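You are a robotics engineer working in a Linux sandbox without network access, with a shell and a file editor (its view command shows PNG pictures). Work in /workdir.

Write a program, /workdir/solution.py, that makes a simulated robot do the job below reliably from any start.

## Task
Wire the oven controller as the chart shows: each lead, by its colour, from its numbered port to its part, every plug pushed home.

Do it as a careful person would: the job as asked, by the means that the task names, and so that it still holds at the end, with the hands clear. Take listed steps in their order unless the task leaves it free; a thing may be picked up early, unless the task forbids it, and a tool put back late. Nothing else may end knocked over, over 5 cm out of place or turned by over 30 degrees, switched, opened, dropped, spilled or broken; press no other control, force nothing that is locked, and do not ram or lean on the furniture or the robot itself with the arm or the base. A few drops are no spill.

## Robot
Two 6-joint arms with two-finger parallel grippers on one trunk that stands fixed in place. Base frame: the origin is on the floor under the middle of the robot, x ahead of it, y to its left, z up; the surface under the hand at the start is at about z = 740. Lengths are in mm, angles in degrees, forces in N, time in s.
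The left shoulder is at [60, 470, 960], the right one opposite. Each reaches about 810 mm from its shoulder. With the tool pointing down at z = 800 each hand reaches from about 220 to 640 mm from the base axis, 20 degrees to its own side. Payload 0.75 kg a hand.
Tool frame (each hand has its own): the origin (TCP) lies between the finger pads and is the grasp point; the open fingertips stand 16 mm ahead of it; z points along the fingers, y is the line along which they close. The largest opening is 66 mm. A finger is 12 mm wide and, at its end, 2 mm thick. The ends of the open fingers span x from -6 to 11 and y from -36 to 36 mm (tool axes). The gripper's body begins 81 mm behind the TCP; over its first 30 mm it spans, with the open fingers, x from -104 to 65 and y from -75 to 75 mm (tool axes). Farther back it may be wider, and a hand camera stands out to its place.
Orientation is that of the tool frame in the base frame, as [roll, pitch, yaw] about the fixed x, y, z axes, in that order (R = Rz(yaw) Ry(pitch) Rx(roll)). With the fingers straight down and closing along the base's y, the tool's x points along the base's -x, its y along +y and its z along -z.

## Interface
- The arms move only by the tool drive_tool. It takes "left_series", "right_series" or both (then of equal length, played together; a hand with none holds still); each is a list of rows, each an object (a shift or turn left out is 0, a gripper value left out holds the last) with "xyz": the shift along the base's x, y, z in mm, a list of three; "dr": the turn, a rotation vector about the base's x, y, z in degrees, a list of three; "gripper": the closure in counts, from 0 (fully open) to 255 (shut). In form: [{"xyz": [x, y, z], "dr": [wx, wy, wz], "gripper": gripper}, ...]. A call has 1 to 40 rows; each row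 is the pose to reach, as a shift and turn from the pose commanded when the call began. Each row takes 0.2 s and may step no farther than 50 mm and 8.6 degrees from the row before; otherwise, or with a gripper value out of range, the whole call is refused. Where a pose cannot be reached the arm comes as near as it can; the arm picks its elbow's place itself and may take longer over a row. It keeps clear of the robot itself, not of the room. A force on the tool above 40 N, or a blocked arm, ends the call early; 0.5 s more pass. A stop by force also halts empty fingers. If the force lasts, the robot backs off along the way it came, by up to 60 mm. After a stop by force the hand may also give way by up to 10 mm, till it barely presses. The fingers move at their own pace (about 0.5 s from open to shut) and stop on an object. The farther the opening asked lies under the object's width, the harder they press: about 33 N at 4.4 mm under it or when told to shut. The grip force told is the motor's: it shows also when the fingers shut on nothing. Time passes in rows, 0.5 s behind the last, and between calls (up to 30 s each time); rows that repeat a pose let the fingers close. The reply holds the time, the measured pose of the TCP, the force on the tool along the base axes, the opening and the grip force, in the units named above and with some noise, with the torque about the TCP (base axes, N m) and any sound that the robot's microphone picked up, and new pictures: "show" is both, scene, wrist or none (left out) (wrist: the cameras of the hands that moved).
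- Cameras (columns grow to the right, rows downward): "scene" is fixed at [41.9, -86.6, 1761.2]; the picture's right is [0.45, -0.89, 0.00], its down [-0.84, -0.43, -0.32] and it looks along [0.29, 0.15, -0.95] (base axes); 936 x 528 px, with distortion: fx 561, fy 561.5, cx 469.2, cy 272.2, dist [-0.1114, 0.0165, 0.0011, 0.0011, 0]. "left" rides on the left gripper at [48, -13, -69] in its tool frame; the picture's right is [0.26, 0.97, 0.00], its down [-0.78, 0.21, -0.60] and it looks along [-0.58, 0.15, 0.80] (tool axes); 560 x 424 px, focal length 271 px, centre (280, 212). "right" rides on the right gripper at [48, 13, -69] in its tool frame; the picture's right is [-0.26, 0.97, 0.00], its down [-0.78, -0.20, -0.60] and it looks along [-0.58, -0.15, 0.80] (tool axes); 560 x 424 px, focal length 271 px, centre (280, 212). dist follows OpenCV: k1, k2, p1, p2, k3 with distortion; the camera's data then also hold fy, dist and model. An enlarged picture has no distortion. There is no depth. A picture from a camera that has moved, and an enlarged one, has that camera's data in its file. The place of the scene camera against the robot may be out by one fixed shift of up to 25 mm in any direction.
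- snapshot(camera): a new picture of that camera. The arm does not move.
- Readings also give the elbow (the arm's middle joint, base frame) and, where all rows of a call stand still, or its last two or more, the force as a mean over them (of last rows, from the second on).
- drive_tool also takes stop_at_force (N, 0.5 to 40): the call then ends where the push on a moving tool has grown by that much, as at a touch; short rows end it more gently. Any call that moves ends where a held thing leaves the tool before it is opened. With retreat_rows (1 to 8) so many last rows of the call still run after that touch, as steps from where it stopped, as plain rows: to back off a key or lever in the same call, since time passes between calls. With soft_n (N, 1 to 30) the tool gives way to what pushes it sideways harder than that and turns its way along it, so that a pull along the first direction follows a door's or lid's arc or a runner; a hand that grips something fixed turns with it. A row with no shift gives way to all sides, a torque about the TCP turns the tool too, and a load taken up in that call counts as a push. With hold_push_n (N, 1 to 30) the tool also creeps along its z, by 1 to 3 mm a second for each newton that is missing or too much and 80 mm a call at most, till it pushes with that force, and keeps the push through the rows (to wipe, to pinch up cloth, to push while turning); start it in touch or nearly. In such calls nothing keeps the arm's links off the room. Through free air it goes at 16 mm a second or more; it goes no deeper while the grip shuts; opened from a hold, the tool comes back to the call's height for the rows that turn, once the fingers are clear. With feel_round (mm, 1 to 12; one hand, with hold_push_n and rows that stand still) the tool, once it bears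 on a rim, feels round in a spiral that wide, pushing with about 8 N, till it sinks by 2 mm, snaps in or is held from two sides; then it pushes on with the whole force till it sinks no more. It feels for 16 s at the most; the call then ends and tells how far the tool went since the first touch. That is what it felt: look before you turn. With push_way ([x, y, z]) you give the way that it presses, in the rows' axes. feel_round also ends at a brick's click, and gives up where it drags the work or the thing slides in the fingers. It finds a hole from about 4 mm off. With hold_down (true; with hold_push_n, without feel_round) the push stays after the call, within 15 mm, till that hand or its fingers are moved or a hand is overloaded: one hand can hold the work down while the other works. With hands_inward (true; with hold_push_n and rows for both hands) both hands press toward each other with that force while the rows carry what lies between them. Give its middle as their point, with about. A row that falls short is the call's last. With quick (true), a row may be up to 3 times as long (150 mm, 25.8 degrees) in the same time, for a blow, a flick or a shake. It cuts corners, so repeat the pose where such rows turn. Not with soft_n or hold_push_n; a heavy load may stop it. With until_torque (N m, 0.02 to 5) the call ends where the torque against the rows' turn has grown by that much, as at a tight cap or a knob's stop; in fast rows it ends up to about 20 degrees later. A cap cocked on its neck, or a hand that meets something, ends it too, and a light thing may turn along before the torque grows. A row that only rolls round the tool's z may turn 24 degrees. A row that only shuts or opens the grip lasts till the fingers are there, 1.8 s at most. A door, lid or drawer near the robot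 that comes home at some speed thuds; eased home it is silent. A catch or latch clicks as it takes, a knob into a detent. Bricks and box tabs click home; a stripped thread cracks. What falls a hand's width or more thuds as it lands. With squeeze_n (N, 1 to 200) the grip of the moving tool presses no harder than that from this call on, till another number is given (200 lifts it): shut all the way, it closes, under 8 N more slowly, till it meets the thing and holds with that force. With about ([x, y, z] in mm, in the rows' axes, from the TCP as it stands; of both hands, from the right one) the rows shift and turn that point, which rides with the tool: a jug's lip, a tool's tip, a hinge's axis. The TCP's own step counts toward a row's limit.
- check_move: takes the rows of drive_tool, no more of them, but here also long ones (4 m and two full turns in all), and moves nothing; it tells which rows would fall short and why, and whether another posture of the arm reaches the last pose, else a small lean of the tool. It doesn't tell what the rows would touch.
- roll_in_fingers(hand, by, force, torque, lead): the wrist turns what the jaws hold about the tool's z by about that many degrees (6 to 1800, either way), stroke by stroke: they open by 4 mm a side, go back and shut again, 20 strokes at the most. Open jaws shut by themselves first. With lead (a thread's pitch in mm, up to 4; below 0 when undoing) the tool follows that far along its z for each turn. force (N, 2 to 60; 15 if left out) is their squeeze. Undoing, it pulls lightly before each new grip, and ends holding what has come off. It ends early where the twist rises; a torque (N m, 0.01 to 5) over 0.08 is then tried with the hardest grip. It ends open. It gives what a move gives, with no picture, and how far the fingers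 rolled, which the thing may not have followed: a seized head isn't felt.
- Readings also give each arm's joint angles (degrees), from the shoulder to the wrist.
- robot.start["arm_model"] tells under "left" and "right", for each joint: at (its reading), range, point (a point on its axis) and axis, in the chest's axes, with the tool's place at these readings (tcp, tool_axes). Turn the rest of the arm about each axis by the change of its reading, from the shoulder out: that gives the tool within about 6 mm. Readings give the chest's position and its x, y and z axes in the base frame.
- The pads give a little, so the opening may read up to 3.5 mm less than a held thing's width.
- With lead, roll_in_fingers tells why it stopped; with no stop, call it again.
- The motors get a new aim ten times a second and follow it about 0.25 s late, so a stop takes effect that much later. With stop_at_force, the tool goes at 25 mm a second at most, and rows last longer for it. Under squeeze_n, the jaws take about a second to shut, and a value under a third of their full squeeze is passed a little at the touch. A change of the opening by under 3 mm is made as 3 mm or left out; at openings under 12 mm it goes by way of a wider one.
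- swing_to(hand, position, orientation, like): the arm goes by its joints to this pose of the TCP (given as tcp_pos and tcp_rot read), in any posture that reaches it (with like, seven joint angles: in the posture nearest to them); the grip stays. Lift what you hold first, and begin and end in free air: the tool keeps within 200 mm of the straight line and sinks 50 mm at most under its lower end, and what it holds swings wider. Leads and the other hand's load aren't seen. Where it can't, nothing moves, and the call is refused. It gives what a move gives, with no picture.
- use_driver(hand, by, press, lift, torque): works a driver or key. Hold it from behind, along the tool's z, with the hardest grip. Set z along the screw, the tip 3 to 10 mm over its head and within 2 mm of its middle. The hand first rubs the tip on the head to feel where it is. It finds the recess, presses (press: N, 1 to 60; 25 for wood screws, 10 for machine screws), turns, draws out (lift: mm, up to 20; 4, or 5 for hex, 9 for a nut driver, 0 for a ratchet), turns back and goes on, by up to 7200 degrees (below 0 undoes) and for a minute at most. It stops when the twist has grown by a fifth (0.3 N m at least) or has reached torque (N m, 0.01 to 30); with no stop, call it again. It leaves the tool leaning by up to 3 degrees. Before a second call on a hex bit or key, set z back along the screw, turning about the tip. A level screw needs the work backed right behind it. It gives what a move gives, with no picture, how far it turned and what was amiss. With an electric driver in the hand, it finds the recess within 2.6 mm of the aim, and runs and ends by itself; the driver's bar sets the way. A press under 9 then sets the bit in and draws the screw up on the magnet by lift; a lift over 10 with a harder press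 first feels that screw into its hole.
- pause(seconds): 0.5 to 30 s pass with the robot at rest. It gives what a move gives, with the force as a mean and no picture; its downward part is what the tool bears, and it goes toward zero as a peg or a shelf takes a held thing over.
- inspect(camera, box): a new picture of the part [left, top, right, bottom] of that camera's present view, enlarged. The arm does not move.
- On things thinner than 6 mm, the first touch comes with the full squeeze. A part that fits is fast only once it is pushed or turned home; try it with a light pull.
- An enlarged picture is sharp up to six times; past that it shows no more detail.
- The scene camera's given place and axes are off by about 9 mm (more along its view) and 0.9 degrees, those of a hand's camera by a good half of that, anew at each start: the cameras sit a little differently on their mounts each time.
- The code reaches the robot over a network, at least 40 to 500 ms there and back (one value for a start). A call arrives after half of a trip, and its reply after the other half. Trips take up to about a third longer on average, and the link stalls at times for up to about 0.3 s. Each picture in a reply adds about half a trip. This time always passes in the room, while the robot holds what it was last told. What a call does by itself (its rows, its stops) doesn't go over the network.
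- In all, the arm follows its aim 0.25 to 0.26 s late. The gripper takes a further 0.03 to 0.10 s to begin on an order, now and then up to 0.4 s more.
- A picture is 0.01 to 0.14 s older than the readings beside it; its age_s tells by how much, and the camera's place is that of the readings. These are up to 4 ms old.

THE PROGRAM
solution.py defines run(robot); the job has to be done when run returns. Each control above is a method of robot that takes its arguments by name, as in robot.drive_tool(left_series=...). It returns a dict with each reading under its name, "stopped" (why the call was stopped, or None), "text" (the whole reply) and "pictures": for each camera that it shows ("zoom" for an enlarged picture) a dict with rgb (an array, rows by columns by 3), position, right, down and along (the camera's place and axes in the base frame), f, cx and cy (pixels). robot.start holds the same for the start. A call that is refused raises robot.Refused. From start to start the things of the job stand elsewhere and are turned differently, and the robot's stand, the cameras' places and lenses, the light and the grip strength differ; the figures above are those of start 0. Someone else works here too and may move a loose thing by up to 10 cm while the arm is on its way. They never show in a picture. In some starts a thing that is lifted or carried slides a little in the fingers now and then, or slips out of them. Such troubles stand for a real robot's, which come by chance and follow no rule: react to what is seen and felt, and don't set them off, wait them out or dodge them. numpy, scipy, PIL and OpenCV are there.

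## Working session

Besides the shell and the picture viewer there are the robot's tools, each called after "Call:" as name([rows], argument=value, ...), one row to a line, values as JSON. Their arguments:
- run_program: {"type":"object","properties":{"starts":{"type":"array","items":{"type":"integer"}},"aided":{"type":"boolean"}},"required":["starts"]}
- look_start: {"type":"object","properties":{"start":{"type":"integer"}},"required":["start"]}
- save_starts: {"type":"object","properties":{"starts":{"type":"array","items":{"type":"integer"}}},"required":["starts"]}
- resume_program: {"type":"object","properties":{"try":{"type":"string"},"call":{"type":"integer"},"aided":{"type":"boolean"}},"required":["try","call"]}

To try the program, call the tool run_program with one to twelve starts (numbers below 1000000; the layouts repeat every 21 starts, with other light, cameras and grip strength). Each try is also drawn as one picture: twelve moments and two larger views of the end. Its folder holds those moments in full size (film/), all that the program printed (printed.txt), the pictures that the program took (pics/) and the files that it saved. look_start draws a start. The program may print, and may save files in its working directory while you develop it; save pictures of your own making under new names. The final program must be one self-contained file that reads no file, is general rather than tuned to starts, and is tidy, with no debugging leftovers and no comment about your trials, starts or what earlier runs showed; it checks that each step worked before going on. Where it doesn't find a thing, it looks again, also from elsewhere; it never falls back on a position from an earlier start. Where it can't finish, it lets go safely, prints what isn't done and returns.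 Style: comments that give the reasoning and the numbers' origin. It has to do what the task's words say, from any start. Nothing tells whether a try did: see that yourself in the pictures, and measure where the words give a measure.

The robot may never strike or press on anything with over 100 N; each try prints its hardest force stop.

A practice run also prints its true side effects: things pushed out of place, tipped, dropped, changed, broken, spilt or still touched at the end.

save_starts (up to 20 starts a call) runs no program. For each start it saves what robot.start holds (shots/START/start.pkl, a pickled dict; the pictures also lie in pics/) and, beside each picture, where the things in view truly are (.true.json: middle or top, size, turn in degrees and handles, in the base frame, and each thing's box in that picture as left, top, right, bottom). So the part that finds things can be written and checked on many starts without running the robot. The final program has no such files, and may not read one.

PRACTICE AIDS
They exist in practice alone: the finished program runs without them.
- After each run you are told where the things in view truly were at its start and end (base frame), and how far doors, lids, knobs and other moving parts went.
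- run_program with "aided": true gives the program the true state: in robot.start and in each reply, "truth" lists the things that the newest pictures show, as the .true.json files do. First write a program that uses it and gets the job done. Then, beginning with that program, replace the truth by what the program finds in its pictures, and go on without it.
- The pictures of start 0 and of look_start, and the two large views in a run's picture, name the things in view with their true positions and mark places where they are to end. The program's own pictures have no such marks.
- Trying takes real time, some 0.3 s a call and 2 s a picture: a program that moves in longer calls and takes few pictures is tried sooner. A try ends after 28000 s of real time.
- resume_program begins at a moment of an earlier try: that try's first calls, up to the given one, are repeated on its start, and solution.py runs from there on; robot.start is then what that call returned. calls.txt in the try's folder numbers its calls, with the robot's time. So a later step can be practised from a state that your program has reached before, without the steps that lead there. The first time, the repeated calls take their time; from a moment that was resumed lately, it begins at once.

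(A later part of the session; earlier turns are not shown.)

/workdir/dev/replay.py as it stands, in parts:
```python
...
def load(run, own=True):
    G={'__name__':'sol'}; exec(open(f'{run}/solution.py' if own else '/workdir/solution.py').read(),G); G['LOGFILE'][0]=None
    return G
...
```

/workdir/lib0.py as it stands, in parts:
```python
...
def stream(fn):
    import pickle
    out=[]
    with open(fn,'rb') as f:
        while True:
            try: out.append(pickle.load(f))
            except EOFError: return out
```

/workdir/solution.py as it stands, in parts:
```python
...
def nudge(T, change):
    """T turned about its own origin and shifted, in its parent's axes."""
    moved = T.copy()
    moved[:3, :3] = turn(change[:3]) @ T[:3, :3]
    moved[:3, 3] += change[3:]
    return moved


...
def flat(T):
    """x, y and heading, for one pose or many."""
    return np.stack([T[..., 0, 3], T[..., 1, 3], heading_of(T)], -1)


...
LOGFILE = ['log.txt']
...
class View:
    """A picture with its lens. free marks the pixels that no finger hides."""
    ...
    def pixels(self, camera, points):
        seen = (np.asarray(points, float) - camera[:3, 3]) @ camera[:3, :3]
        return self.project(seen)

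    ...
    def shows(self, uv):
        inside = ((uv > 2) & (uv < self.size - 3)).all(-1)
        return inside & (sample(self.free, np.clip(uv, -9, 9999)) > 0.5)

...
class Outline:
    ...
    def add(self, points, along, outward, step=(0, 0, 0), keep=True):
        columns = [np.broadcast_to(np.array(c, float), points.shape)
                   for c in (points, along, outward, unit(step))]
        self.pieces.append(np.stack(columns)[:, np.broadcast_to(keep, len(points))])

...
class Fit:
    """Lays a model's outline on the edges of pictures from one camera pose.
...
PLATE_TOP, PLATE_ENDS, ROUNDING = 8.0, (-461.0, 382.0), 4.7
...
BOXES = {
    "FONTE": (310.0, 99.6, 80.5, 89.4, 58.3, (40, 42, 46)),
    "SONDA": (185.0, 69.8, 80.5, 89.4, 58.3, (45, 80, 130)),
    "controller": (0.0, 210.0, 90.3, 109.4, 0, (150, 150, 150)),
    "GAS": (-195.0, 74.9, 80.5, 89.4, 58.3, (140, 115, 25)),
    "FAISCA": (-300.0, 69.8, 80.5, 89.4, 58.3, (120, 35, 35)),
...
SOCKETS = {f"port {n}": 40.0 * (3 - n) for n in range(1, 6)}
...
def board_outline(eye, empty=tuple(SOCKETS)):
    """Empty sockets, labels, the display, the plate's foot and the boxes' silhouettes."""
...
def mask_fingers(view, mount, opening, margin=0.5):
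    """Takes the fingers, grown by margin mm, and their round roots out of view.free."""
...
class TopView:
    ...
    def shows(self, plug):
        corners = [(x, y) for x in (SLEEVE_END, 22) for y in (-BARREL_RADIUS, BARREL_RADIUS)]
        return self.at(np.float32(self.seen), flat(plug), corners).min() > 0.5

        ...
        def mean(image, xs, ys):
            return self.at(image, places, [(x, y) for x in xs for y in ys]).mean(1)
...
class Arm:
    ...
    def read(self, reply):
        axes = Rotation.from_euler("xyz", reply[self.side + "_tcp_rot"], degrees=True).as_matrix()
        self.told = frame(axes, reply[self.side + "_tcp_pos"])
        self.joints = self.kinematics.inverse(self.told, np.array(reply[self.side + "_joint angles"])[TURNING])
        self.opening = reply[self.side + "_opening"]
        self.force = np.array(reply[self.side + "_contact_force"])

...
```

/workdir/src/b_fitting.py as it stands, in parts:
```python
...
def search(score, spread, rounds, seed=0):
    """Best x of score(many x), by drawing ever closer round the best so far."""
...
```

```bash
cd /workdir && cat src/h_job.py dev/tail.py build.sh
```

```text
# ---------------------------------------------------------------- the job


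class Job:
    MOST_MOVES = 45  # ten plugs and a few hand-overs take about 14

    def __init__(self, robot):
        self.robot = robot
        self.arms = [Arm(robot, side) for side in ("left", "right")]
        self.busy = set(self.arms)  # the arms that are not parked
        self.table = Table()
        self.chart = {}  # colour: its port and its part
        self.wired = {}  # socket: the colour of the plug in it
        self.snapped = set()  # the sockets whose plug was heard going home
        self.planner = None
        self.random = np.random.default_rng(0)

    # ------------------------------------------------------------ looking

    def find_bearings(self):
        """Finds the board in the scene picture and then in each hand's, which also
        shows how the arm's readings are off."""
        scene = self.robot.start["pictures"]["scene"]
        for attempt in range(4):
            calibration = Calibration(*find_board(View(scene), attempt))
            for arm in self.arms:
                arm.calibration = calibration
            if all(self.wake(arm) for arm in self.arms):
                return
            for arm, side in zip(self.arms, (1, -1)):
                arm.go(inv(calibration.board()) @ hand_pose((260 + 20 * attempt, side * (380 - 50 * attempt), 1040)))
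            scene = self.robot.snapshot(camera="scene")["pictures"]["scene"]
        raise Trouble("the board was not found")

    def wake(self, arm):
        picture = self.robot.snapshot(camera=arm.side)["pictures"][arm.side]
        view = View(picture)
        mount = find_mount(view, arm.nominal, arm.opening)
        if mount is None:
            return False
        arm.mount = mount
        mask_fingers(view, mount, arm.opening)
        return arm.locate(view, self.wired)

    def use(self, arm):
        """Parks the other arm in front of its own shoulder."""
        for other in self.busy - {arm}:
            place = (300, 430 if other.side == "left" else -430, 960)
            other.travel(inv(other.calibration.board()) @ hand_pose(place))
        self.busy = {arm} - {None}

    def look(self, arm):
        view = arm.picture()
        arm.locate(view, self.wired)
        top = TopView(view, arm.camera())
        self.table.note(top)
        log('plugs', *[f'{p.colour[0]}{flat(p.pose).round()}' for p in self.table.plugs])
        return top

    def look_at(self, arm, place, height=Arm.TRAVEL_Z):
        self.use(arm)
        arm.travel(arm.outlook(place * [1, 1, 0], height), WIDEST)
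        return self.look(arm)

    def nearest_arm(self, y):
        left, right = self.arms
        return left if carry(left.calibration.board(), y * Y)[1] > 0 else right

    def seek(self, colour):
        """Looks over the table, outward from where the lead was last, until its loose plugs are found."""
        near = self.table.last_y.get(colour, 0)
        for x, height in ((-130, 200), (-70, 130), (-210, 130)):
            for y in sorted(np.arange(near % height - 4 * height, 480, height), key=lambda y: abs(y - near)):
                if y > -520 and not self.planner.all_found(colour):
                    self.look_at(self.nearest_arm(y), np.array([x, y, 0]), height)
        if not self.planner.all_found(colour):
            raise Trouble(f"a {colour} plug is nowhere to be seen")

    def survey(self):
        board = self.arms[0].calibration.board()
        for arm, side in zip(self.arms, (1, -1)):
            for y in (150, 340):
                arm.travel(hand_pose((-215, carry(inv(board), side * y * Y)[1], 230)))
                self.look(arm)
        self.busy = set()  # each now stands well on its own side

    # ------------------------------------------------------------ handling

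    def pick(self, move, top):
        """Lifts the plug. Gives the tool's pose in its frame, and whether other cords were near."""
        arm, colour = move.arm, move.plug.colour
        rolled = pose(roll=self.planner.lift(arm, move.plug.pose, Planner.hold(move.grip))[1])
        arm.go(shifted(move.plug.pose, 47 * Z) @ rolled @ Planner.hold(move.grip), opening=OPEN_TO_PICK)
        view = arm.picture()
        arm.locate(view, self.wired)
        place, fit = fit_plug(view, arm.camera(), colour, move.plug.pose, (4, 4, 1.5, 5, 3), (10, 7, 5, 3, 2, 2))
        log('hover', fit.x, fit.found, fit.share)
        if fit.found < 35 or fit.share < 0.45:
            raise Trouble(f"the {colour} plug is not under the hand")
        place = lying(place)
        cords = Cords(Plug(colour, place), [top, TopView(view, arm.camera())])
        along, aside = cords.way_in(self.random)
        log('cords', cords.near(), along, aside, cords.any_height.sum(), cords.low.sum())
        dump('cords.pkl', (NOW['call'], cords.any_height, cords.low, along, aside))
        hold = Planner.hold(move.grip, along)

        def over(height, aside=0, back=0):
            return place @ pose((-back, aside, height)) @ rolled @ hold

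        # The fingers come down shut and open just over the barrel. So they comb any
        # cord that hangs there aside, instead of closing round it together with the plug.
        arm.open_to(0)
        arm.go(over(40, aside), over(15, aside), pace=15)
        # Beside a close neighbour they open less, so that a tip goes down between the two.
        opening = np.clip(self.table.beside(move.plug, place @ pose(along * X)), 16, OPEN_TO_PICK)
        arm.open_to(opening)
        if apart(over(14), arm.tool()) > (opening - 2 * BARREL_RADIUS) / 5:
            arm.go(over(13))
        arm.go(over(0.5))
        self.table.forget(move.plug)
        arm.open_to(0)
        log('at grasp', gap(arm.tool() @ inv(hold), place @ rolled), opening, arm.opening)
        if not arm.holds():
            raise Trouble(f"the fingers closed to {arm.opening} mm, not on the {colour} barrel")
        if cords.near():  # the pin is drawn out from under them, as far as the hand can go
            back = next((back for back in (55, 40, 25) if arm.strain(over(14, back=back)) < 3), 0)
            arm.go(over(8), over(14, back=back), pace=15)
        return hold, cords.near()

    def lay(self, arm, colour, hold, spot, wary=False):
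        roll = Planner.LAY_ROLLS[self.planner.lay_costs(arm, spot, hold).argmin()]
        # A rolled hand has to stay so high that its lower finger can open over the table.
        down = shifted(spot, (1 + 13 * np.sin(np.radians(abs(roll)))) * Z) @ pose(roll=roll) @ hold
        arm.travel(shifted(down, 22 * Z), wary=wary)
        arm.go(down, pace=12)
        self.let_go(arm)
        self.table.last_y[colour] = spot[1, 3]
        self.look_at(arm, spot[:3, 3])

    def plug_in(self, arm, colour, hold, socket, wary):
        """Lines the plug up by the hand's camera, which sees both it and the board, and pushes it in."""
        arm.travel(in_line(socket, -22, self.planner.entry(arm, socket, hold)[1]) @ hold, wary=wary)
        # The socket's mouth takes a pin that is 2 mm off; should it miss twice, the aim is varied.
        for aside in ((0, 0), (0, 0), (0, 1.5), (0, -1.5), (1.5, 0), (-1.5, 0)):
            hold = inv(arm.find_held(colour, inv(hold)))
            cost, roll = self.planner.entry(arm, socket, hold)
            log('entry', socket, cost, roll)
            if not np.isfinite(cost):
                raise Trouble(f"the {colour} plug has shifted too far in the fingers")
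            mouth = shifted(in_line(socket, 0, roll), (0, *aside))
            arm.go(shifted(mouth, -16 * X) @ hold)
            arm.locate(arm.picture(), self.wired)
            if self.push(arm, socket, mouth, hold, 0) > 6:
                self.wired[socket] = colour
                return self.let_go(arm)
            arm.go(shifted(mouth, -22 * X) @ hold, push=0)
        raise Trouble(f"the {colour} plug does not enter {socket}")

    def push(self, arm, socket, mouth, hold, touch, step=3.0):
        """Pushes a plug on in short steps until it snaps home, and gives the depth reached.
        mouth is its pose at depth 0, touch the depth at which the push begins to be felt."""
        pads = carry(hold, ((TIP_FRONT + TIP_BACK) / 2, 0, TIP_Z - 4))[0] * X

        def depth():
            return carry(inv(mouth) @ arm.tool() @ inv(hold), pads)[0] - pads[0]

        def tool_at(deep, swing):
            roll, pitch = np.multiply(swing, max(0, deep - 13))
            return mouth @ pose(deep * X + pads, pitch=pitch, roll=roll) @ pose(-pads) @ hold

        # An elbow that stretches adds 20 N or more of friction to the force reading, which
        # would trip the 40 N stop. So once the pin is 13 mm in, the hand swings a little about
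        # the plug (degrees of roll and pitch a mm), just so that the elbow bends instead.
        swing = min(product((0, -0.25, 0.25, -0.5, 0.5), (0, 0.2, 0.42)), key=lambda swing: (
            arm.reading(tool_at(20, swing), tool_at(HOME, swing), 20) + 4 * abs(swing[0]) + 12 * swing[1]))
        log('swing', swing, arm.reading(tool_at(20, swing), tool_at(HOME, swing), 20))

        def go_to(deep, force=None):
            ways = arm.ways(tool_at(deep, swing), tool_at(deep + 10 if deep > 13 else deep - 10, swing))
            return arm.go(tool_at(deep, swing), ways=ways if deep > 13 else -ways, push=force)

        for short in (11, 6, 1.5):
            go_to(touch - short)
        force = 0.0
        for _ in range(30):
            before = depth()
            reply = go_to(before + step, force)
            log('PUSH', force, np.r_[depth(), (arm.tool() - tool_at(depth(), swing))[1:3, 3]], 0, reply.get('heard'), arm.force)
            if depth() > HOME - 6 and "snap" in (reply.get("heard") or ""):
                self.snapped.add(socket)
                break
            on_the_face = depth() < min(5, before + 1) and force > 7
            if reply["stopped"] or depth() > HOME + 4 or force > 36 or on_the_face:
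                break
            force = max(0, force + 1.2 * (before + step - depth()))  # the arm gives by a mm for 1.2 N
        if not reply["stopped"]:
            arm.go(arm.tool(), push=0)
        return depth()

    def press_home(self, socket, standing, step):
        """Pushes a plug that stands out by its shoulder, with the fingers round the
        sleeve: there it cannot slide through them. Near 20 degrees' lean their front edges are upright."""
        hold = grip_on_plug(18, -BARREL_HALF - 5)
        _, roll, k = min((*self.planner.entry(arm, socket, hold), k) for k, arm in enumerate(self.arms))
        arm, mouth, touch = self.arms[k], in_line(socket, 0, roll), HOME - standing
        behind = shifted(mouth, (touch - 16) * X) @ hold
        self.use(arm)
        arm.travel(shifted(behind, 25 * Z), OPEN_TO_LET_GO)
        arm.locate(arm.picture(), self.wired)
        arm.go(behind)
        arm.open_to(2 * SLEEVE_RADII[1])
        self.push(arm, socket, mouth, hold, touch, step)
        self.let_go(arm)
        return arm

    def let_go(self, arm):
        """Opens and rises clear, first back along the fingers."""
        arm.open_to(max(OPEN_TO_LET_GO, arm.opening))
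        clear = shifted(arm.tool(), -20 * arm.tool()[:3, 2])
        arm.go(clear, shifted(clear, 25 * Z), push=0)

    def carry_out(self, move, top):
        arm, colour = move.arm, move.plug.colour
        hold = Planner.hold(move.grip)
        try:
            hold, wary = self.pick(move, top)
            if move.socket is None:
                self.lay(arm, colour, hold, move.spot, wary)
            else:
                self.plug_in(arm, colour, hold, move.socket, wary)
        except Trouble as trouble:
            self.planner.failures[colour, arm.side, move.grip] += 0.5
            self.put_down(move, hold, isinstance(trouble, HeldBack))
            raise

    def put_down(self, move, hold, caught):
        """Gets rid of the plug after a failure. If its cord is caught, only the way back is safe."""
        arm = move.arm
        for spot in [self.planner.refuge(move), move.plug.pose @ pose((-15, 0, 4))][caught:]:
            if arm.holds() and apart(arm.tool(), move.plug.pose) > 25:
                with suppress(HeldBack):
                    return self.lay(arm, move.plug.colour, hold, spot)
        self.let_go(arm)

    # ------------------------------------------------------------ checking

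    def standing_out(self, top, socket):
        """How far the plug in this socket is from home, or None if the picture does not show it there."""
        plug = find_barrel(top.view, top.camera, self.wired[socket], in_line(socket, HOME - 4), (9, 0.8, 1.5),
                           lambda points: top.view.shows(top.view.pixels(top.camera, points)) & (points[:, 0] < 0.5), 0.6)
        log('seat', socket, None if plug is None else -BARREL_HALF - plug[0, 3])
        return None if plug is None else -BARREL_HALF - plug[0, 3]

    def secure(self, socket, arm, top=None):
        """Sees to it that this plug is home. One that has come out is struck off the wired ones.
        Gives the last view, which may serve for the next socket."""
        standing = None if top is None else self.standing_out(top, socket)
        for step in (3, 6, 9, None):
            for aside in (0, 45, -45):
                if standing is None:
                    top = self.look_at(arm, np.array([-55, SOCKETS[socket] + aside, 0]), 105)
                    standing = self.standing_out(top, socket)
            if standing is None:
                self.table.last_y[self.wired.pop(socket)] = SOCKETS[socket]
                self.snapped.discard(socket)
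                return top
            # The pictures tell the gap to about 1 mm. A plug that was not heard gets one more push.
            if standing < 2.5 and (socket in self.snapped or step != 3):
                self.snapped.add(socket)
                return top
            self.snapped.discard(socket)
            if step is not None:
                arm, standing = self.press_home(socket, standing, step), None
        raise Trouble(f"the plug in {socket} does not go home")

    def check_all(self):
        """Later leads may have tugged at earlier ones, so every plug is looked at again."""
        top = None
        for socket in sorted(self.wired, key=SOCKETS.get):
            near = top is not None and abs(top.camera[1, 3] - SOCKETS[socket]) < 140
            top = self.secure(socket, self.nearest_arm(SOCKETS[socket]), top if near else None)

    # ------------------------------------------------------------ the whole

    def advance(self, colour):
        """One move for this lead, planned again after a fresh look at the plug."""
        looked = top = None
        for _ in range(6):
            self.seek(colour)
            move = self.planner.next_move(colour)
            log('MOVE', move.plug.colour, flat(move.plug.pose), move.arm.side, move.grip, move.socket or flat(move.spot), move.cost, move.clears)
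            if looked and self.busy == {looked.arm} == {move.arm} and apart(looked.plug.pose, move.plug.pose) < 25:
                self.planner.failures[move.plug.colour, move.clears] += 1
                self.carry_out(move, top)
                return move.socket and self.secure(move.socket, move.arm)
            looked, top = move, self.look_at(move.arm, move.plug.pose[:3, 3])
        raise Trouble(f"the {colour} plugs do not lie still")

    def wire(self):
        self.find_bearings()
        self.survey()
        for arm, side in zip(self.arms, (1, -1)):
            place = carry(inv(arm.calibration.board()), (310, side * 200, 1120))
            arm.travel(hand_pose(place, np.degrees(np.arctan2(20 - place[1], 260 - place[0])), 48))
            view = arm.picture()
            u, v = view.pixels(arm.camera(), (260, 20, 150))
            zoom = self.robot.inspect(camera=arm.side, box=[int(max(0, u - 150)), int(max(0, v - 100)), int(min(560, u + 150)), int(min(424, v + 100))])
            dump('chart.pkl', (arm.camera(), arm.mount, arm.opening, zoom['pictures']['zoom']))
            self.busy = {arm}
            self.use(None)
        self.chart = {"blue": ("port 1", "GAS"), "green": ("port 2", "FONTE"), "red": ("port 3", "FAISCA"),
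                      "yellow": ("port 4", "SONDA"), "white": ("port 5", "ALARME")}
        self.planner = Planner(self.arms, self.table, self.chart, self.wired)
        self.work()

    def work(self):
        troubles, colour = Counter(), None
        for _ in range(self.MOST_MOVES):
            try:
                open_leads = [lead for lead in self.chart if self.planner.free_sockets(lead)]
                if not open_leads:
                    self.check_all()
                    if len(self.snapped) == len(SOCKETS):
                        return
                    continue
                # A lead is finished before the next is begun, unless it keeps giving trouble.
                least = min(troubles[lead] // 3 for lead in open_leads)
                if colour not in open_leads or troubles[colour] // 3 > least:
                    colour = self.planner.next_lead([lead for lead in open_leads if troubles[lead] // 3 == least])
                self.advance(colour)
            except Trouble as trouble:
                print("Trying again:", trouble)
                log('TROUBLE', trouble)
                troubles[colour] += 1
                if sum(troubles.values()) > 8:
                    break


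def run(robot):
    job = Job(robot)
    job.wire()
    job.use(None)
    print(len(job.snapped), 'home')


plain_run = run
def run(robot):
    plain_run(Tape(robot))
#!/bin/bash
# dev build: parts + debug + a tail (default dev/tail.py records a tape)
cd /workdir; cat src/a_*.py src/debug.py src/[b-z]_*.py ${@:-dev/tail.py} > solution.py; python3 -c "import ast;ast.parse(open('solution.py').read())"
```

```bash
cd /workdir && ls runs | tail -30 && ls runs/014_start2 && cat dev/t38.py && cat dev/t20.py && cat dev/ed.py dev/moves.sh
```

```text
002_start1
003_start0
004_start0
004_start11
004_start16
005_start0
005_start11
005_start3
006_start11
007_start11
007_start3
008_start11
009_start11
010_start11
011_start0
011_start11
011_start3
012_start0
012_start1
012_start11
012_start3
012_start4
012_start7
013_start0
014_start10
014_start2
014_start5
014_start6
014_start8
014_start9
calls.txt
chart.pkl
cords.pkl
film.png
log.txt
printed.txt
solution.py
tape.pkl
views.pkl
import pickle,sys
exec(open('solution.py').read()); LOGFILE[0]=None
log=lambda *a:0
ims=[]
for n in map(int,sys.argv[1:]):
    s=pickle.load(open(f'shots/{n}/start.pkl','rb')); v=View(s['pictures']['scene'])
    p,h=find_board(v,0); B=pose(p,h); cam=inv(B)@v.told
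    xs=np.arange(200,-420,-3.); ys=np.arange(850,-900,-3.)
    G=np.stack([*np.meshgrid(xs,ys,indexing='ij'),np.zeros((len(xs),len(ys)))],-1)
    uv=np.clip(v.pixels(cam,G),-9,9999); im=np.uint8(sample(v.rgb,uv)*v.shows(uv)[...,None])[...,::-1].copy()
    for y in range(-800,801,200): cv2.line(im,(int((850-y)/3),0),(int((850-y)/3),len(xs)),(0,255,255) if y else (0,0,255),1)
    for x in (0,-200,-300): cv2.line(im,(0,int((200-x)/3)),(len(ys),int((200-x)/3)),(255,255,0),1)
    cv2.putText(im,f'{n} {p[0]:.0f} {p[1]:.0f}',(3,14),0,.5,(255,255,255),2); ims.append(im)
cv2.imwrite('tmp/m.png',np.vstack([np.hstack(ims[k:k+2]) for k in range(0,len(ims),2)]))
# offline planner check on the truth of the saved starts
import pickle,time,sys
exec(open('solution.py').read()); LOGFILE[0]=None
L=[]; log=lambda *a:L.append(a)
class R:
    def __init__(s,n): s.start=pickle.load(open(f'shots/{n}/start.pkl','rb'))
    def snapshot(s,camera): return s.start
D=pickle.load(open('tmp/startviews.pkl','rb'))
for n in map(int,sys.argv[1:]):
    job=Job(R(n)); job.find_bearings(); t=time.time()
    job.table.plugs=[Plug(c,P) for c,P in [d for d in D if d['n']==n][0]['plugs']]
    chart = {"blue": ("port 1", "GAS"), "green": ("port 2", "FONTE"), "red": ("port 3", "FAISCA"), "yellow": ("port 4", "SONDA"), "white": ("port 5", "ALARME")}
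    pl=Planner(job.arms,job.table,chart,job.wired)
    print(n,'board',job.arms[0].calibration.state[1:3].round(),len(job.table.plugs),end=': ')
    col=None
    for k in range(24):
        op=[c for c in chart if pl.free_sockets(c)]
        if not op: break
        if col not in op: col=pl.next_lead(op); print('|',end=' ')
        try: m=pl.next_move(col)
        except Trouble as e: print(e); break
        pl.failures[m.plug.colour,m.clears]+=1
        print(f"{'*' if m.clears else ''}{m.plug.colour[0]}{m.plug.pose[1,3]:.0f}{m.arm.side[0].upper()}{m.grip[0]}>"+(m.socket.replace('port ','') if m.socket else '(%.0f,%.0f,%.0f)'%tuple(flat(m.spot))),end=' ')
        job.table.forget(m.plug)
        if m.socket: job.wired[m.socket]=m.plug.colour
        else: job.table.plugs.insert(0,Plug(m.plug.colour,m.spot))
    print(k,'moves',round(time.time()-t))
def sub(fn, old, new):
    fn='/workdir/src/'+fn+'.py'
    s=open(fn).read()
    assert s.count(old)==1, (fn, old, s.count(old))
    open(fn,'w').write(s.replace(old,new))
def between(fn, start, end, new):
    fn='/workdir/src/'+fn+'.py'
    s=open(fn).read()
    assert s.count(start)==1, (fn, start, s.count(start))
    a=s.index(start); b=s.index(end,a+1) if end else len(s)
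    open(fn,'w').write(s[:a]+new+s[b:])
#!/bin/bash
grep -E "MOVE|TROUBLE|at grasp|cords" /workdir/runs/$1/log.txt | sed -E 's/  +/ /g; s/\[ /[/g' | awk '/MOVE/{m=$0; next} /cords/{c=$4; next} /at grasp/{print m, "| near",c, "open",$NF; next} {print}' | cut -c1-140
```

View /workdir/runs/014_start2/film.png

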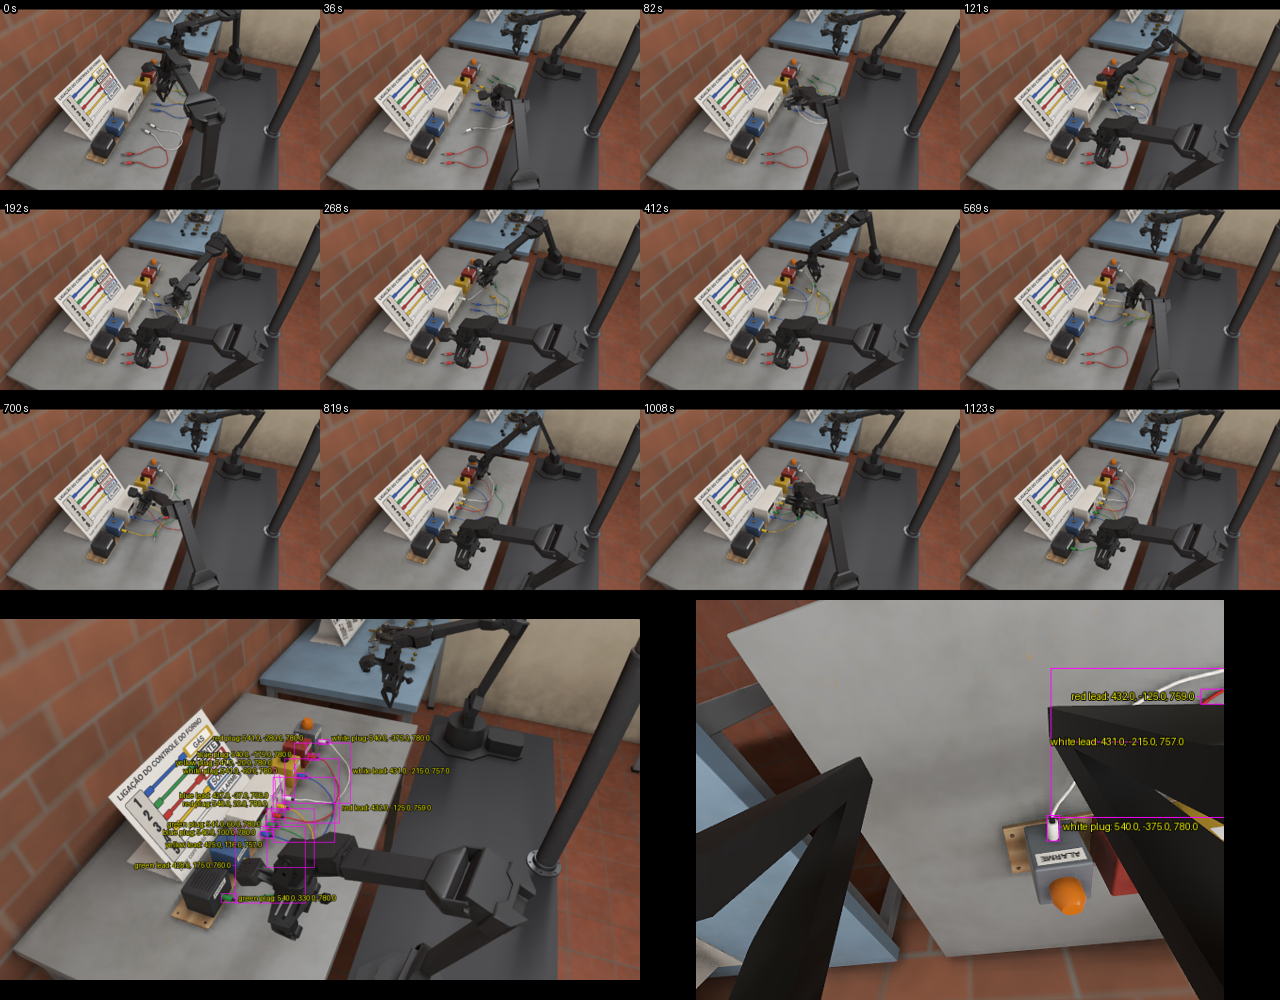

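```bash
cd /workdir && cat > dev/t39.py <<'E'
import pickle,sys
exec(open('solution.py').read()); LOGFILE[0]=None
D=pickle.load(open('tmp/startviews.pkl','rb'))
s=pickle.load(open('shots/0/start.pkl','rb'))
print(s['arm_model']['left']['range'], s['arm_model']['left']['at'])
seen=set()
for d in D:
    if d['n'] in seen: continue
    seen.add(d['n'])
    print(d['n'], ' '.join('%s(%.0f,%.0f,%.0f)'%(c[0],*flat(P)) for c,P in sorted(d['plugs'],key=lambda p:-p[1][1,3])))
E
python3 dev/t39.py; ls dev; cat runs/013_start0/printed.txt | head -50; tail -40 runs/013_start0/solution.py
```

```text
[[-175.0, 175.0], [-104.0, 70.0], [0.0, 0.0], [2.0, 178.0], [-175.0, 175.0], [-105.0, 126.0], [-175.0, 175.0]] [51.27, 13.53, 0.0, 76.72, -0.01, 90.61, 51.19]
0 r(-46,256,0) r(-57,204,-1) w(-95,147,2) w(-95,94,-3) b(-47,-64,-28) b(-79,-98,-33) y(-90,-174,21) y(-72,-222,21) g(-122,-290,30) g(-97,-335,30)
1 r(-106,259,30) r(-79,218,23) w(-114,81,-9) w(-103,27,-6) b(-88,-69,2) b(-87,-120,2) y(-119,-190,23) y(-98,-237,23) g(-78,-358,-17) g(-92,-408,-17)
2 r(-114,337,24) r(-92,290,24) w(-121,124,-14) w(-132,73,-14) b(-108,-49,11) b(-97,-98,6) y(-55,-213,-9) y(-63,-263,-11) g(-101,-349,-30) g(-125,-394,-30)
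3 r(-50,371,-8) r(-57,320,-8) w(-80,182,28) w(-51,146,23) b(-98,-22,-16) b(-103,-75,-16) y(-51,-161,-21) y(-71,-209,-21) g(-71,-326,-12) g(-81,-377,-12)
4 r(-52,279,-34) r(-78,235,-34) w(-85,96,-18) w(-99,47,-18) b(-104,-65,28) b(-78,-109,29) y(-81,-201,6) y(-78,-259,8) g(-48,-332,12) g(-41,-384,7)
5 r(-62,279,1) r(-62,227,-1) w(-42,164,-15) w(-57,114,-15) b(-59,-42,1) b(-58,-94,1) y(-114,-168,3) y(-112,-219,5) g(-76,-266,-17) g(-90,-311,-24)
6 r(-74,285,-35) w(-43,143,-4) w(-46,91,-4) b(-116,-13,12) b(-105,-64,11) y(-92,-133,18) y(-98,-185,6) g(-38,-368,-33) g(-65,-409,-32)
7 r(-86,296,32) r(-58,252,32) w(-95,147,28) w(-70,101,29) b(-105,44,-31) b(-138,5,-31) y(-42,-183,-24) y(-62,-230,-24) g(-78,-305,10) g(-68,-356,10)
8 r(-128,305,-7) r(-136,254,-7) w(-51,120,-28) w(-77,74,-28) b(-98,-0,20) b(-82,-50,20) y(-66,-170,7) y(-60,-219,2) g(-45,-271,-13) g(-59,-322,-12)
9 r(-60,329,-3) r(-63,277,-3) w(-114,85,-13) w(-126,36,-14) b(-56,-39,-23) b(-78,-87,-23) y(-89,-204,-27) y(-114,-250,-27) g(-103,-313,-13) g(-116,-364,-13)
10 r(-64,352,-14) r(-76,302,-14) w(-66,186,-21) w(-85,138,-21) b(-77,18,24) b(-57,-31,24) y(-153,-153,36) y(-123,-195,36) g(-153,-316,29) g(-128,-361,29)
11 r(-77,288,28) r(-52,243,28) w(-63,128,-24) w(-83,81,-20) b(-58,-50,-31) b(-84,-94,-31) y(-77,-189,-23) y(-98,-236,-23) g(-65,-320,-15) g(-79,-369,-15)
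12 r(-134,352,7) r(-127,300,7) w(-88,123,-5) w(-91,72,-5) b(-113,-67,26) b(-93,-120,27) y(-55,-202,1) y(-62,-256,5) g(-63,-314,-32) g(-91,-359,-32)
13 r(-118,341,13) r(-105,291,13) w(-50,106,-14) w(-62,55,-14) b(-114,-15,27) b(-90,-61,27) y(-118,-140,35) y(-88,-182,35) g(-167,-319,-31) g(-195,-360,-36)
14 r(-130,252,28) r(-103,205,25) w(-56,156,-14) w(-84,95,-10) b(-127,-2,-6) b(-132,-53,-6) y(-115,-157,19) y(-99,-205,19) g(-65,-299,-12) g(-76,-350,-12)
15 r(-143,309,-11) r(-153,259,-11) w(-119,115,23) w(-99,66,25) b(-70,12,6) b(-65,-40,6) y(-92,-95,15) y(-78,-145,15) g(-109,-349,15) g(-96,-399,15)
16 r(-85,362,7) r(-78,311,7) w(-104,97,8) w(-103,45,3) b(-99,-19,-24) b(-128,-55,-23) y(-64,-134,34) y(-36,-177,35) g(-81,-379,21) g(-62,-427,21)
17 r(-79,267,22) r(-60,219,22) w(-91,136,-14) w(-106,87,-16) b(-107,-37,31) b(-73,-77,32) y(-48,-155,-11) y(-78,-207,-25) g(-94,-331,29) g(-69,-377,29)
18 r(-122,330,19) r(-106,281,19) w(-83,183,24) w(-62,136,24) b(-125,31,36) b(-66,-15,29) y(-89,-126,-29) y(-114,-172,-28) g(-129,-350,-19) g(-147,-399,-19)
19 r(-172,261,-1) r(-173,211,-1) w(-99,90,4) w(-94,38,5) b(-58,-22,-4) b(-59,-74,-2) y(-161,-149,35) y(-130,-191,35) g(-122,-322,-15) g(-134,-374,-14)
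board0.py
common.py
core0.py
ed.py
fing0.py
held_data.py
kin0.py
moves.sh
old_e_hand.py
pics.py
plot.py
plug0.py
push.py
reach.py
replay.py
show.sh
t1.py
t10.py
t11.py
t12.py
t13.py
t14.py
t15.py
t16.py
t17.py
t18.py
t19.py
t2.py
t20.py
t21.py
t22.py
t23.py
t24.py
t25.py
t26.py
t27.py
t28.py
t29.py
t3.py
t30.py
t31.py
t32.py
t33.py
t34.py
t35.py
t36.py
t37.py
t38.py
t39.py
t4.py
t5.py
t6.py
t7.py
t8.py
t9.py
tail.py
txt.py
x1.py
x2.py
x3.py
x4.py
x5.py
x6.py
every row is in reach
                    if len(self.snapped) == len(SOCKETS):
                        return
                    continue
                # A lead is finished before the next is begun, unless it keeps giving trouble.
                least = min(troubles[lead] // 3 for lead in open_leads)
                if colour not in open_leads or troubles[colour] // 3 > least:
                    colour = self.planner.next_lead([lead for lead in open_leads if troubles[lead] // 3 == least])
                self.advance(colour)
            except Trouble as trouble:
                print("Trying again:", trouble)
                log('TROUBLE', trouble)
                troubles[colour] += 1
                if sum(troubles.values()) > 8:
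                    break


def run(robot):
    job = Job(robot)
    job.wire()
    job.use(None)
    print(len(job.snapped), 'home')


def run(robot):
    out=[]
    arm=Arm(robot,'left')
    for lean in (0,15,30,45):
      for heading in (-90,-60,-30,0,30,60):
        for y in (-120,-60,0,60,120,200,300):
          for z in (752,860):
            xs=list(range(340,139,-10))
            rows=[]
            for x in xs:
                ch=gap(hand_pose((x,y,z),heading,lean),arm.told)
                rows.append({'xyz':ch[3:].tolist(),'dr':ch[:3].tolist()})
            try: t=robot.check_move(left_series=rows)['text']
            except Exception as e: t='refused '+str(e)
            out.append((lean,heading,y,z,t))
    pickle.dump(out,open('probe.pkl','wb'))
    print(out[5][4][:600])
```

```bash
cd /workdir && cat > dev/t40.py <<'E'
import pickle,re
out=pickle.load(open('runs/013_start0/probe.pkl','rb'))
xs=list(range(340,139,-10))
k=0
from collections import defaultdict
T=defaultdict(list)
for lean,h,y,z,t in out:
    if z!=752: continue
    m=re.search(r'[Rr]ows? (\d+)',t)
    T[lean,h].append('  ok' if not m else '%4d'%xs[int(m.group(1))-1])
print([t for *_,t in out if 'row' in t and 'every' not in t][3][:500])
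for k,v in T.items(): print(k,*v)
E
python3 dev/t40.py
```

```text
left hand would fall short: row 1 (row 1: joint 2 at its end (1 is at the shoulder); short by 4.0 mm and 1.0 degrees; another posture of the arm reaches the last pose)
(0, -90)  340  240  240  240  240  240  240
(0, -60)  340  240  240  240  240  240  240
(0, -30)  340  230  230  230  230  230  230
(0, 0)  340  230  230  230  230  230  230
(0, 30)  340  230  230  230  230  230  230
(0, 60)  340  240  240  240  240  240  240
(15, -90)  340  240  240  240  240  240  240
(15, -60)  250  250  250  250  250  250  250
(15, -30)  340  250  250  250  250  250  250
(15, 0)  340  260  260  250  250  250  260
(15, 30)  340  340  240  240  240  240  240
(15, 60)  340  340  250  250  250  250  250
(30, -90)  240  240  240  240  240  240  240
(30, -60)  260  260  260  270  260  260  260
(30, -30)  260  260  260  260  260  260  340
(30, 0)  340  270  270  270  270  270  270
(30, 30)  340  340  260  260  260  260  260
(30, 60)  340  340  340  270  270  270  270
(45, -90)  240  240  240  240  240  240  240
(45, -60)  270  340  340  270  340  340  320
(45, -30)  280  290  290  280  280  280  340
(45, 0)  340  300  300  310  310  300  320
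(45, 30)  340  340  280  290  290  290  290
(45, 60)  340  340  340  280  280  280  280
```

```bash
cd /workdir && cat dev/pics.py && cat dev/common.py | head -40; grep -n "ALARME" runs/014_start2/log.txt | head -30
```

```text
# pics.py run cols scale call... : montage of tape pictures (nearest picture at or after the call), hand pictures turned upright
import sys,pickle,cv2,numpy as np; sys.path.insert(0,'.'); from lib0 import stream
T=stream(sys.argv[1]+'/tape.pkl'); cols,sc=int(sys.argv[2]),float(sys.argv[3]); ims=[]
for n in map(int,sys.argv[4:]):
    while not T[n][2]['pictures']: n+=1
    k,p=next(iter(T[n][2]['pictures'].items())); im=cv2.imdecode(p['rgb'],1)[...,::-1]
    if k!='scene': im=im[::-1,::-1]
    im=cv2.resize(np.ascontiguousarray(im),(int(560*sc),int(560*sc*im.shape[0]/im.shape[1])),interpolation=cv2.INTER_CUBIC if sc*560>im.shape[1] else cv2.INTER_AREA)
    cv2.putText(im,f'{n} {k}',(5,15),0,.5,(0,255,255),1); ims.append(im)
H=max(i.shape[0] for i in ims);W=ims[0].shape[1]; M=np.zeros(((len(ims)+cols-1)//cols*H,cols*W,3),np.uint8)
for k,i in enumerate(ims): M[k//cols*H:k//cols*H+i.shape[0],k%cols*W:k%cols*W+W]=i
cv2.imwrite('tmp/m.png',M)
GRIP = hand_pose((0,0,0)) @ pose((-3.1, 0, -11.4))
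def settle(arm, goal, tol=0.7, n=4, **kw):
    for k in range(n):
        arm.go(goal, **kw)
        if np.linalg.norm(gap(goal, arm.tool())[3:]) < tol: break
def plugs(cell, reply):
    B = inv(cell.calibration.board())
    return [(t['name'].split()[0], carry(B, t['centre']), t['yaw']+90, t['tilt']) for t in reply['truth'] if 'plug' in t['name']]
def behind_fingers(points, eye, opening):
    sight = points[:, None] + np.linspace(0.02, 0.6, 40)[:, None] * (eye - points)[:, None]
    x, y, up = sight[..., 0], np.abs(sight[..., 1]) - opening / 2, TIP_Z - sight[..., 2]
    inside = ((up > 0) & (x > TIP_FRONT + up * FRONT_EDGE[0] - .5) & (x < TIP_BACK + up * BACK_EDGE[0] + .5) & (y > up * FRONT_EDGE[1] - .3) & (y < TIP_THICK + up * BACK_EDGE[1]))
    return inside.any(1)
def in_hand(arm, col):
    v = arm.snapshot([180,100,392,260]); v.free[:] = 1
    place=lambda x: inv(GRIP) @ pose(x[:3],x[3],x[4])
    def outline(eye):
        m=plug_outline(eye,col); return m[:,~behind_fingers(carry(inv(GRIP),m[0]),arm.mount[:3,3],arm.opening)]
    fit=Fit([v],outline,lambda x: inv(place(x))@arm.mount,np.diag([3,.5,2,.7,3])**2,np.array([8,5,3,2,1.5,1])*v.f/271)
    log('in hand', fit.x, fit.found, fit.share)
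    return place(fit.x)
def pick(cell, arm, col, P):
    settle(arm, shifted(P,(0,0,45)) @ GRIP, 2, gripper=120)
    v = arm.snapshot(); arm.locate([v]); cam = arm.camera()
    place = lambda x: P @ pose(x[:3], x[3], x[4])
    fit = Fit([v], lambda eye: plug_outline(eye, col), lambda x: inv(place(x)) @ cam, np.diag([4,4,1.5,5,3.])**2, (10,7,5,3,2,2))
    log('plug', fit.x, fit.found, fit.share)
    P = place(fit.x*[1,1,0,1,0])
    settle(arm, shifted(P,(0,0,14)) @ GRIP, 1.5, n=2)
    arm.go(shifted(P,(0,0,0.5)) @ GRIP)
    arm.send([arm.aim]*5, gripper=255)
    log('at grasp', gap(arm.tool() @ inv(GRIP), P))
    arm.go(shifted(P,(0,0,50)) @ GRIP)
317:[122 152s] MOVE green [-106.   -347.94  -29.42] right (30, 0) [-200.   44.    0.] 11.48 ALARME
325:[124 155s] MOVE green [-105.93 -347.71  -29.65] right (30, 0) [-200.   44.    0.] 11.47 ALARME
355:[137 175s] MOVE white [-196.99 -100.36   -9.36] right (20, 0) ALARME 0.15 None
366:[139 177s] MOVE white [-186.94 -113.37  -55.24] right (20, 0) ALARME 0.17 None
441:[176 219s] entry ALARME 0.03 0
507:[200 243s] seat ALARME None
516:[202 245s] seat ALARME 0.73
2260:[921 1078s] seat ALARME 0.79
```

```bash
cd /workdir && cat > dev/t41.py <<'E'
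# refit of each box's sizes from the taped pictures (camera pose refitted on the whole board first)
import pickle,sys; sys.path.insert(0,'.'); from lib0 import stream
exec(open('solution.py').read()); LOGFILE[0]=None; log=lambda *a:0
views=[]
for run in ('014_start2','014_start10','012_start0','012_start7','012_start11'):
    T=stream(f'runs/{run}/tape.pkl')
    for v in stream(f'runs/{run}/views.pkl'):
        ps=T[v['n']][2]['pictures']
        if v['side'] not in ps or v['side']!='right': continue
        p=dict(ps['right']); p['rgb']=cv2.imdecode(p['rgb'],1); V=View(p); mask_fingers(V,v['mount'],v['opening'])
        cam=v['tool']@v['mount']; uv=V.pixels(cam,np.array([[0,-395,72.],[0,-300,72]]))
        if V.shows(uv).all() and np.linalg.norm(cam[:3,3]-[0,-395,60])<330: views.append((run,v['n'],V,cam))
print(len(views))
base=dict(BOXES)
def setbox(b):
    global CORNERS
    BOXES['ALARME']=(*b,base['ALARME'][5]); SOCKETS['ALARME']=b[0]
    CORNERS=np.array([[[0,y-w/2,PLATE_TOP],[d,y+w/2,t]] for y,w,d,t,_,_ in BOXES.values()])
ims=[]
for b in ((-398.5,63.2,72.1,89.2,50.8),(-395,69.8,80.5,89.4,58.3),(-395,60,80.5,89.4,58.3),(-395,65,80.5,89.4,54)):
    setbox(b); tot=0;sh=[]
    for k,(run,n,V,cam) in enumerate(views[:24]):
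        f=Fit([V],lambda e:board_outline(e,[]),lambda x:nudge(cam,x),np.diag([.4,.4,.4,2,2,2])**2,(5,3,2,2)); tot+=f.found; sh.append(f.share)
        if k in (2,9,15) and b[1]>63 and b[1]!=65:
            c=nudge(cam,f.x); s=4; im=cv2.resize(np.uint8(V.rgb),None,fx=s,fy=s,interpolation=cv2.INTER_CUBIC)[...,::-1].copy()
            for u in V.pixels(c,board_outline(c[:3,3])[0]): cv2.circle(im,tuple(np.int32(np.clip((u+.5)*s,-99,9999))),2,(0,255,0),-1)
            u=np.int32(V.pixels(c,np.array([20,-395,60.]))*s); ims.append(cv2.getRectSubPix(im,(480,420),tuple(map(float,u)))[::-1,::-1])
    print(b,tot,np.mean(sh))
cv2.imwrite('tmp/m.png',np.vstack([np.hstack(ims[:3]),np.hstack(ims[3:6])]))
E
python3 dev/t41.py
```

```text
10
(-398.5, 63.2, 72.1, 89.2, 50.8) 1620 0.8603754048454411
(-395, 69.8, 80.5, 89.4, 58.3) 1796 0.9329401220517715
(-395, 60, 80.5, 89.4, 58.3) 1622 0.8470475457861528
(-395, 65, 80.5, 89.4, 54) 1591 0.8257471013166032Traceback (most recent call last):
  File "/workdir/dev/t41.py", line 29, in <module>
    cv2.imwrite('tmp/m.png',np.vstack([np.hstack(ims[:3]),np.hstack(ims[3:6])]))
                            ~~~~~~~~~^^^^^^^^^^^^^^^^^^^^^^^^^^^^^^^^^^^^^^^^^^
    return _nx.concatenate(arrs, 0, dtype=dtype, casting=casting)
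           ~~~~~~~~~~~~~~~^^^^^^^^^^^^^^^^^^^^^^^^^^^^^^^^^^^^^^^
ValueError: all the input array dimensions except for the concatenation axis must match exactly, but along dimension 1, the array at index 0 has size 1440 and the array at index 1 has size 480
```

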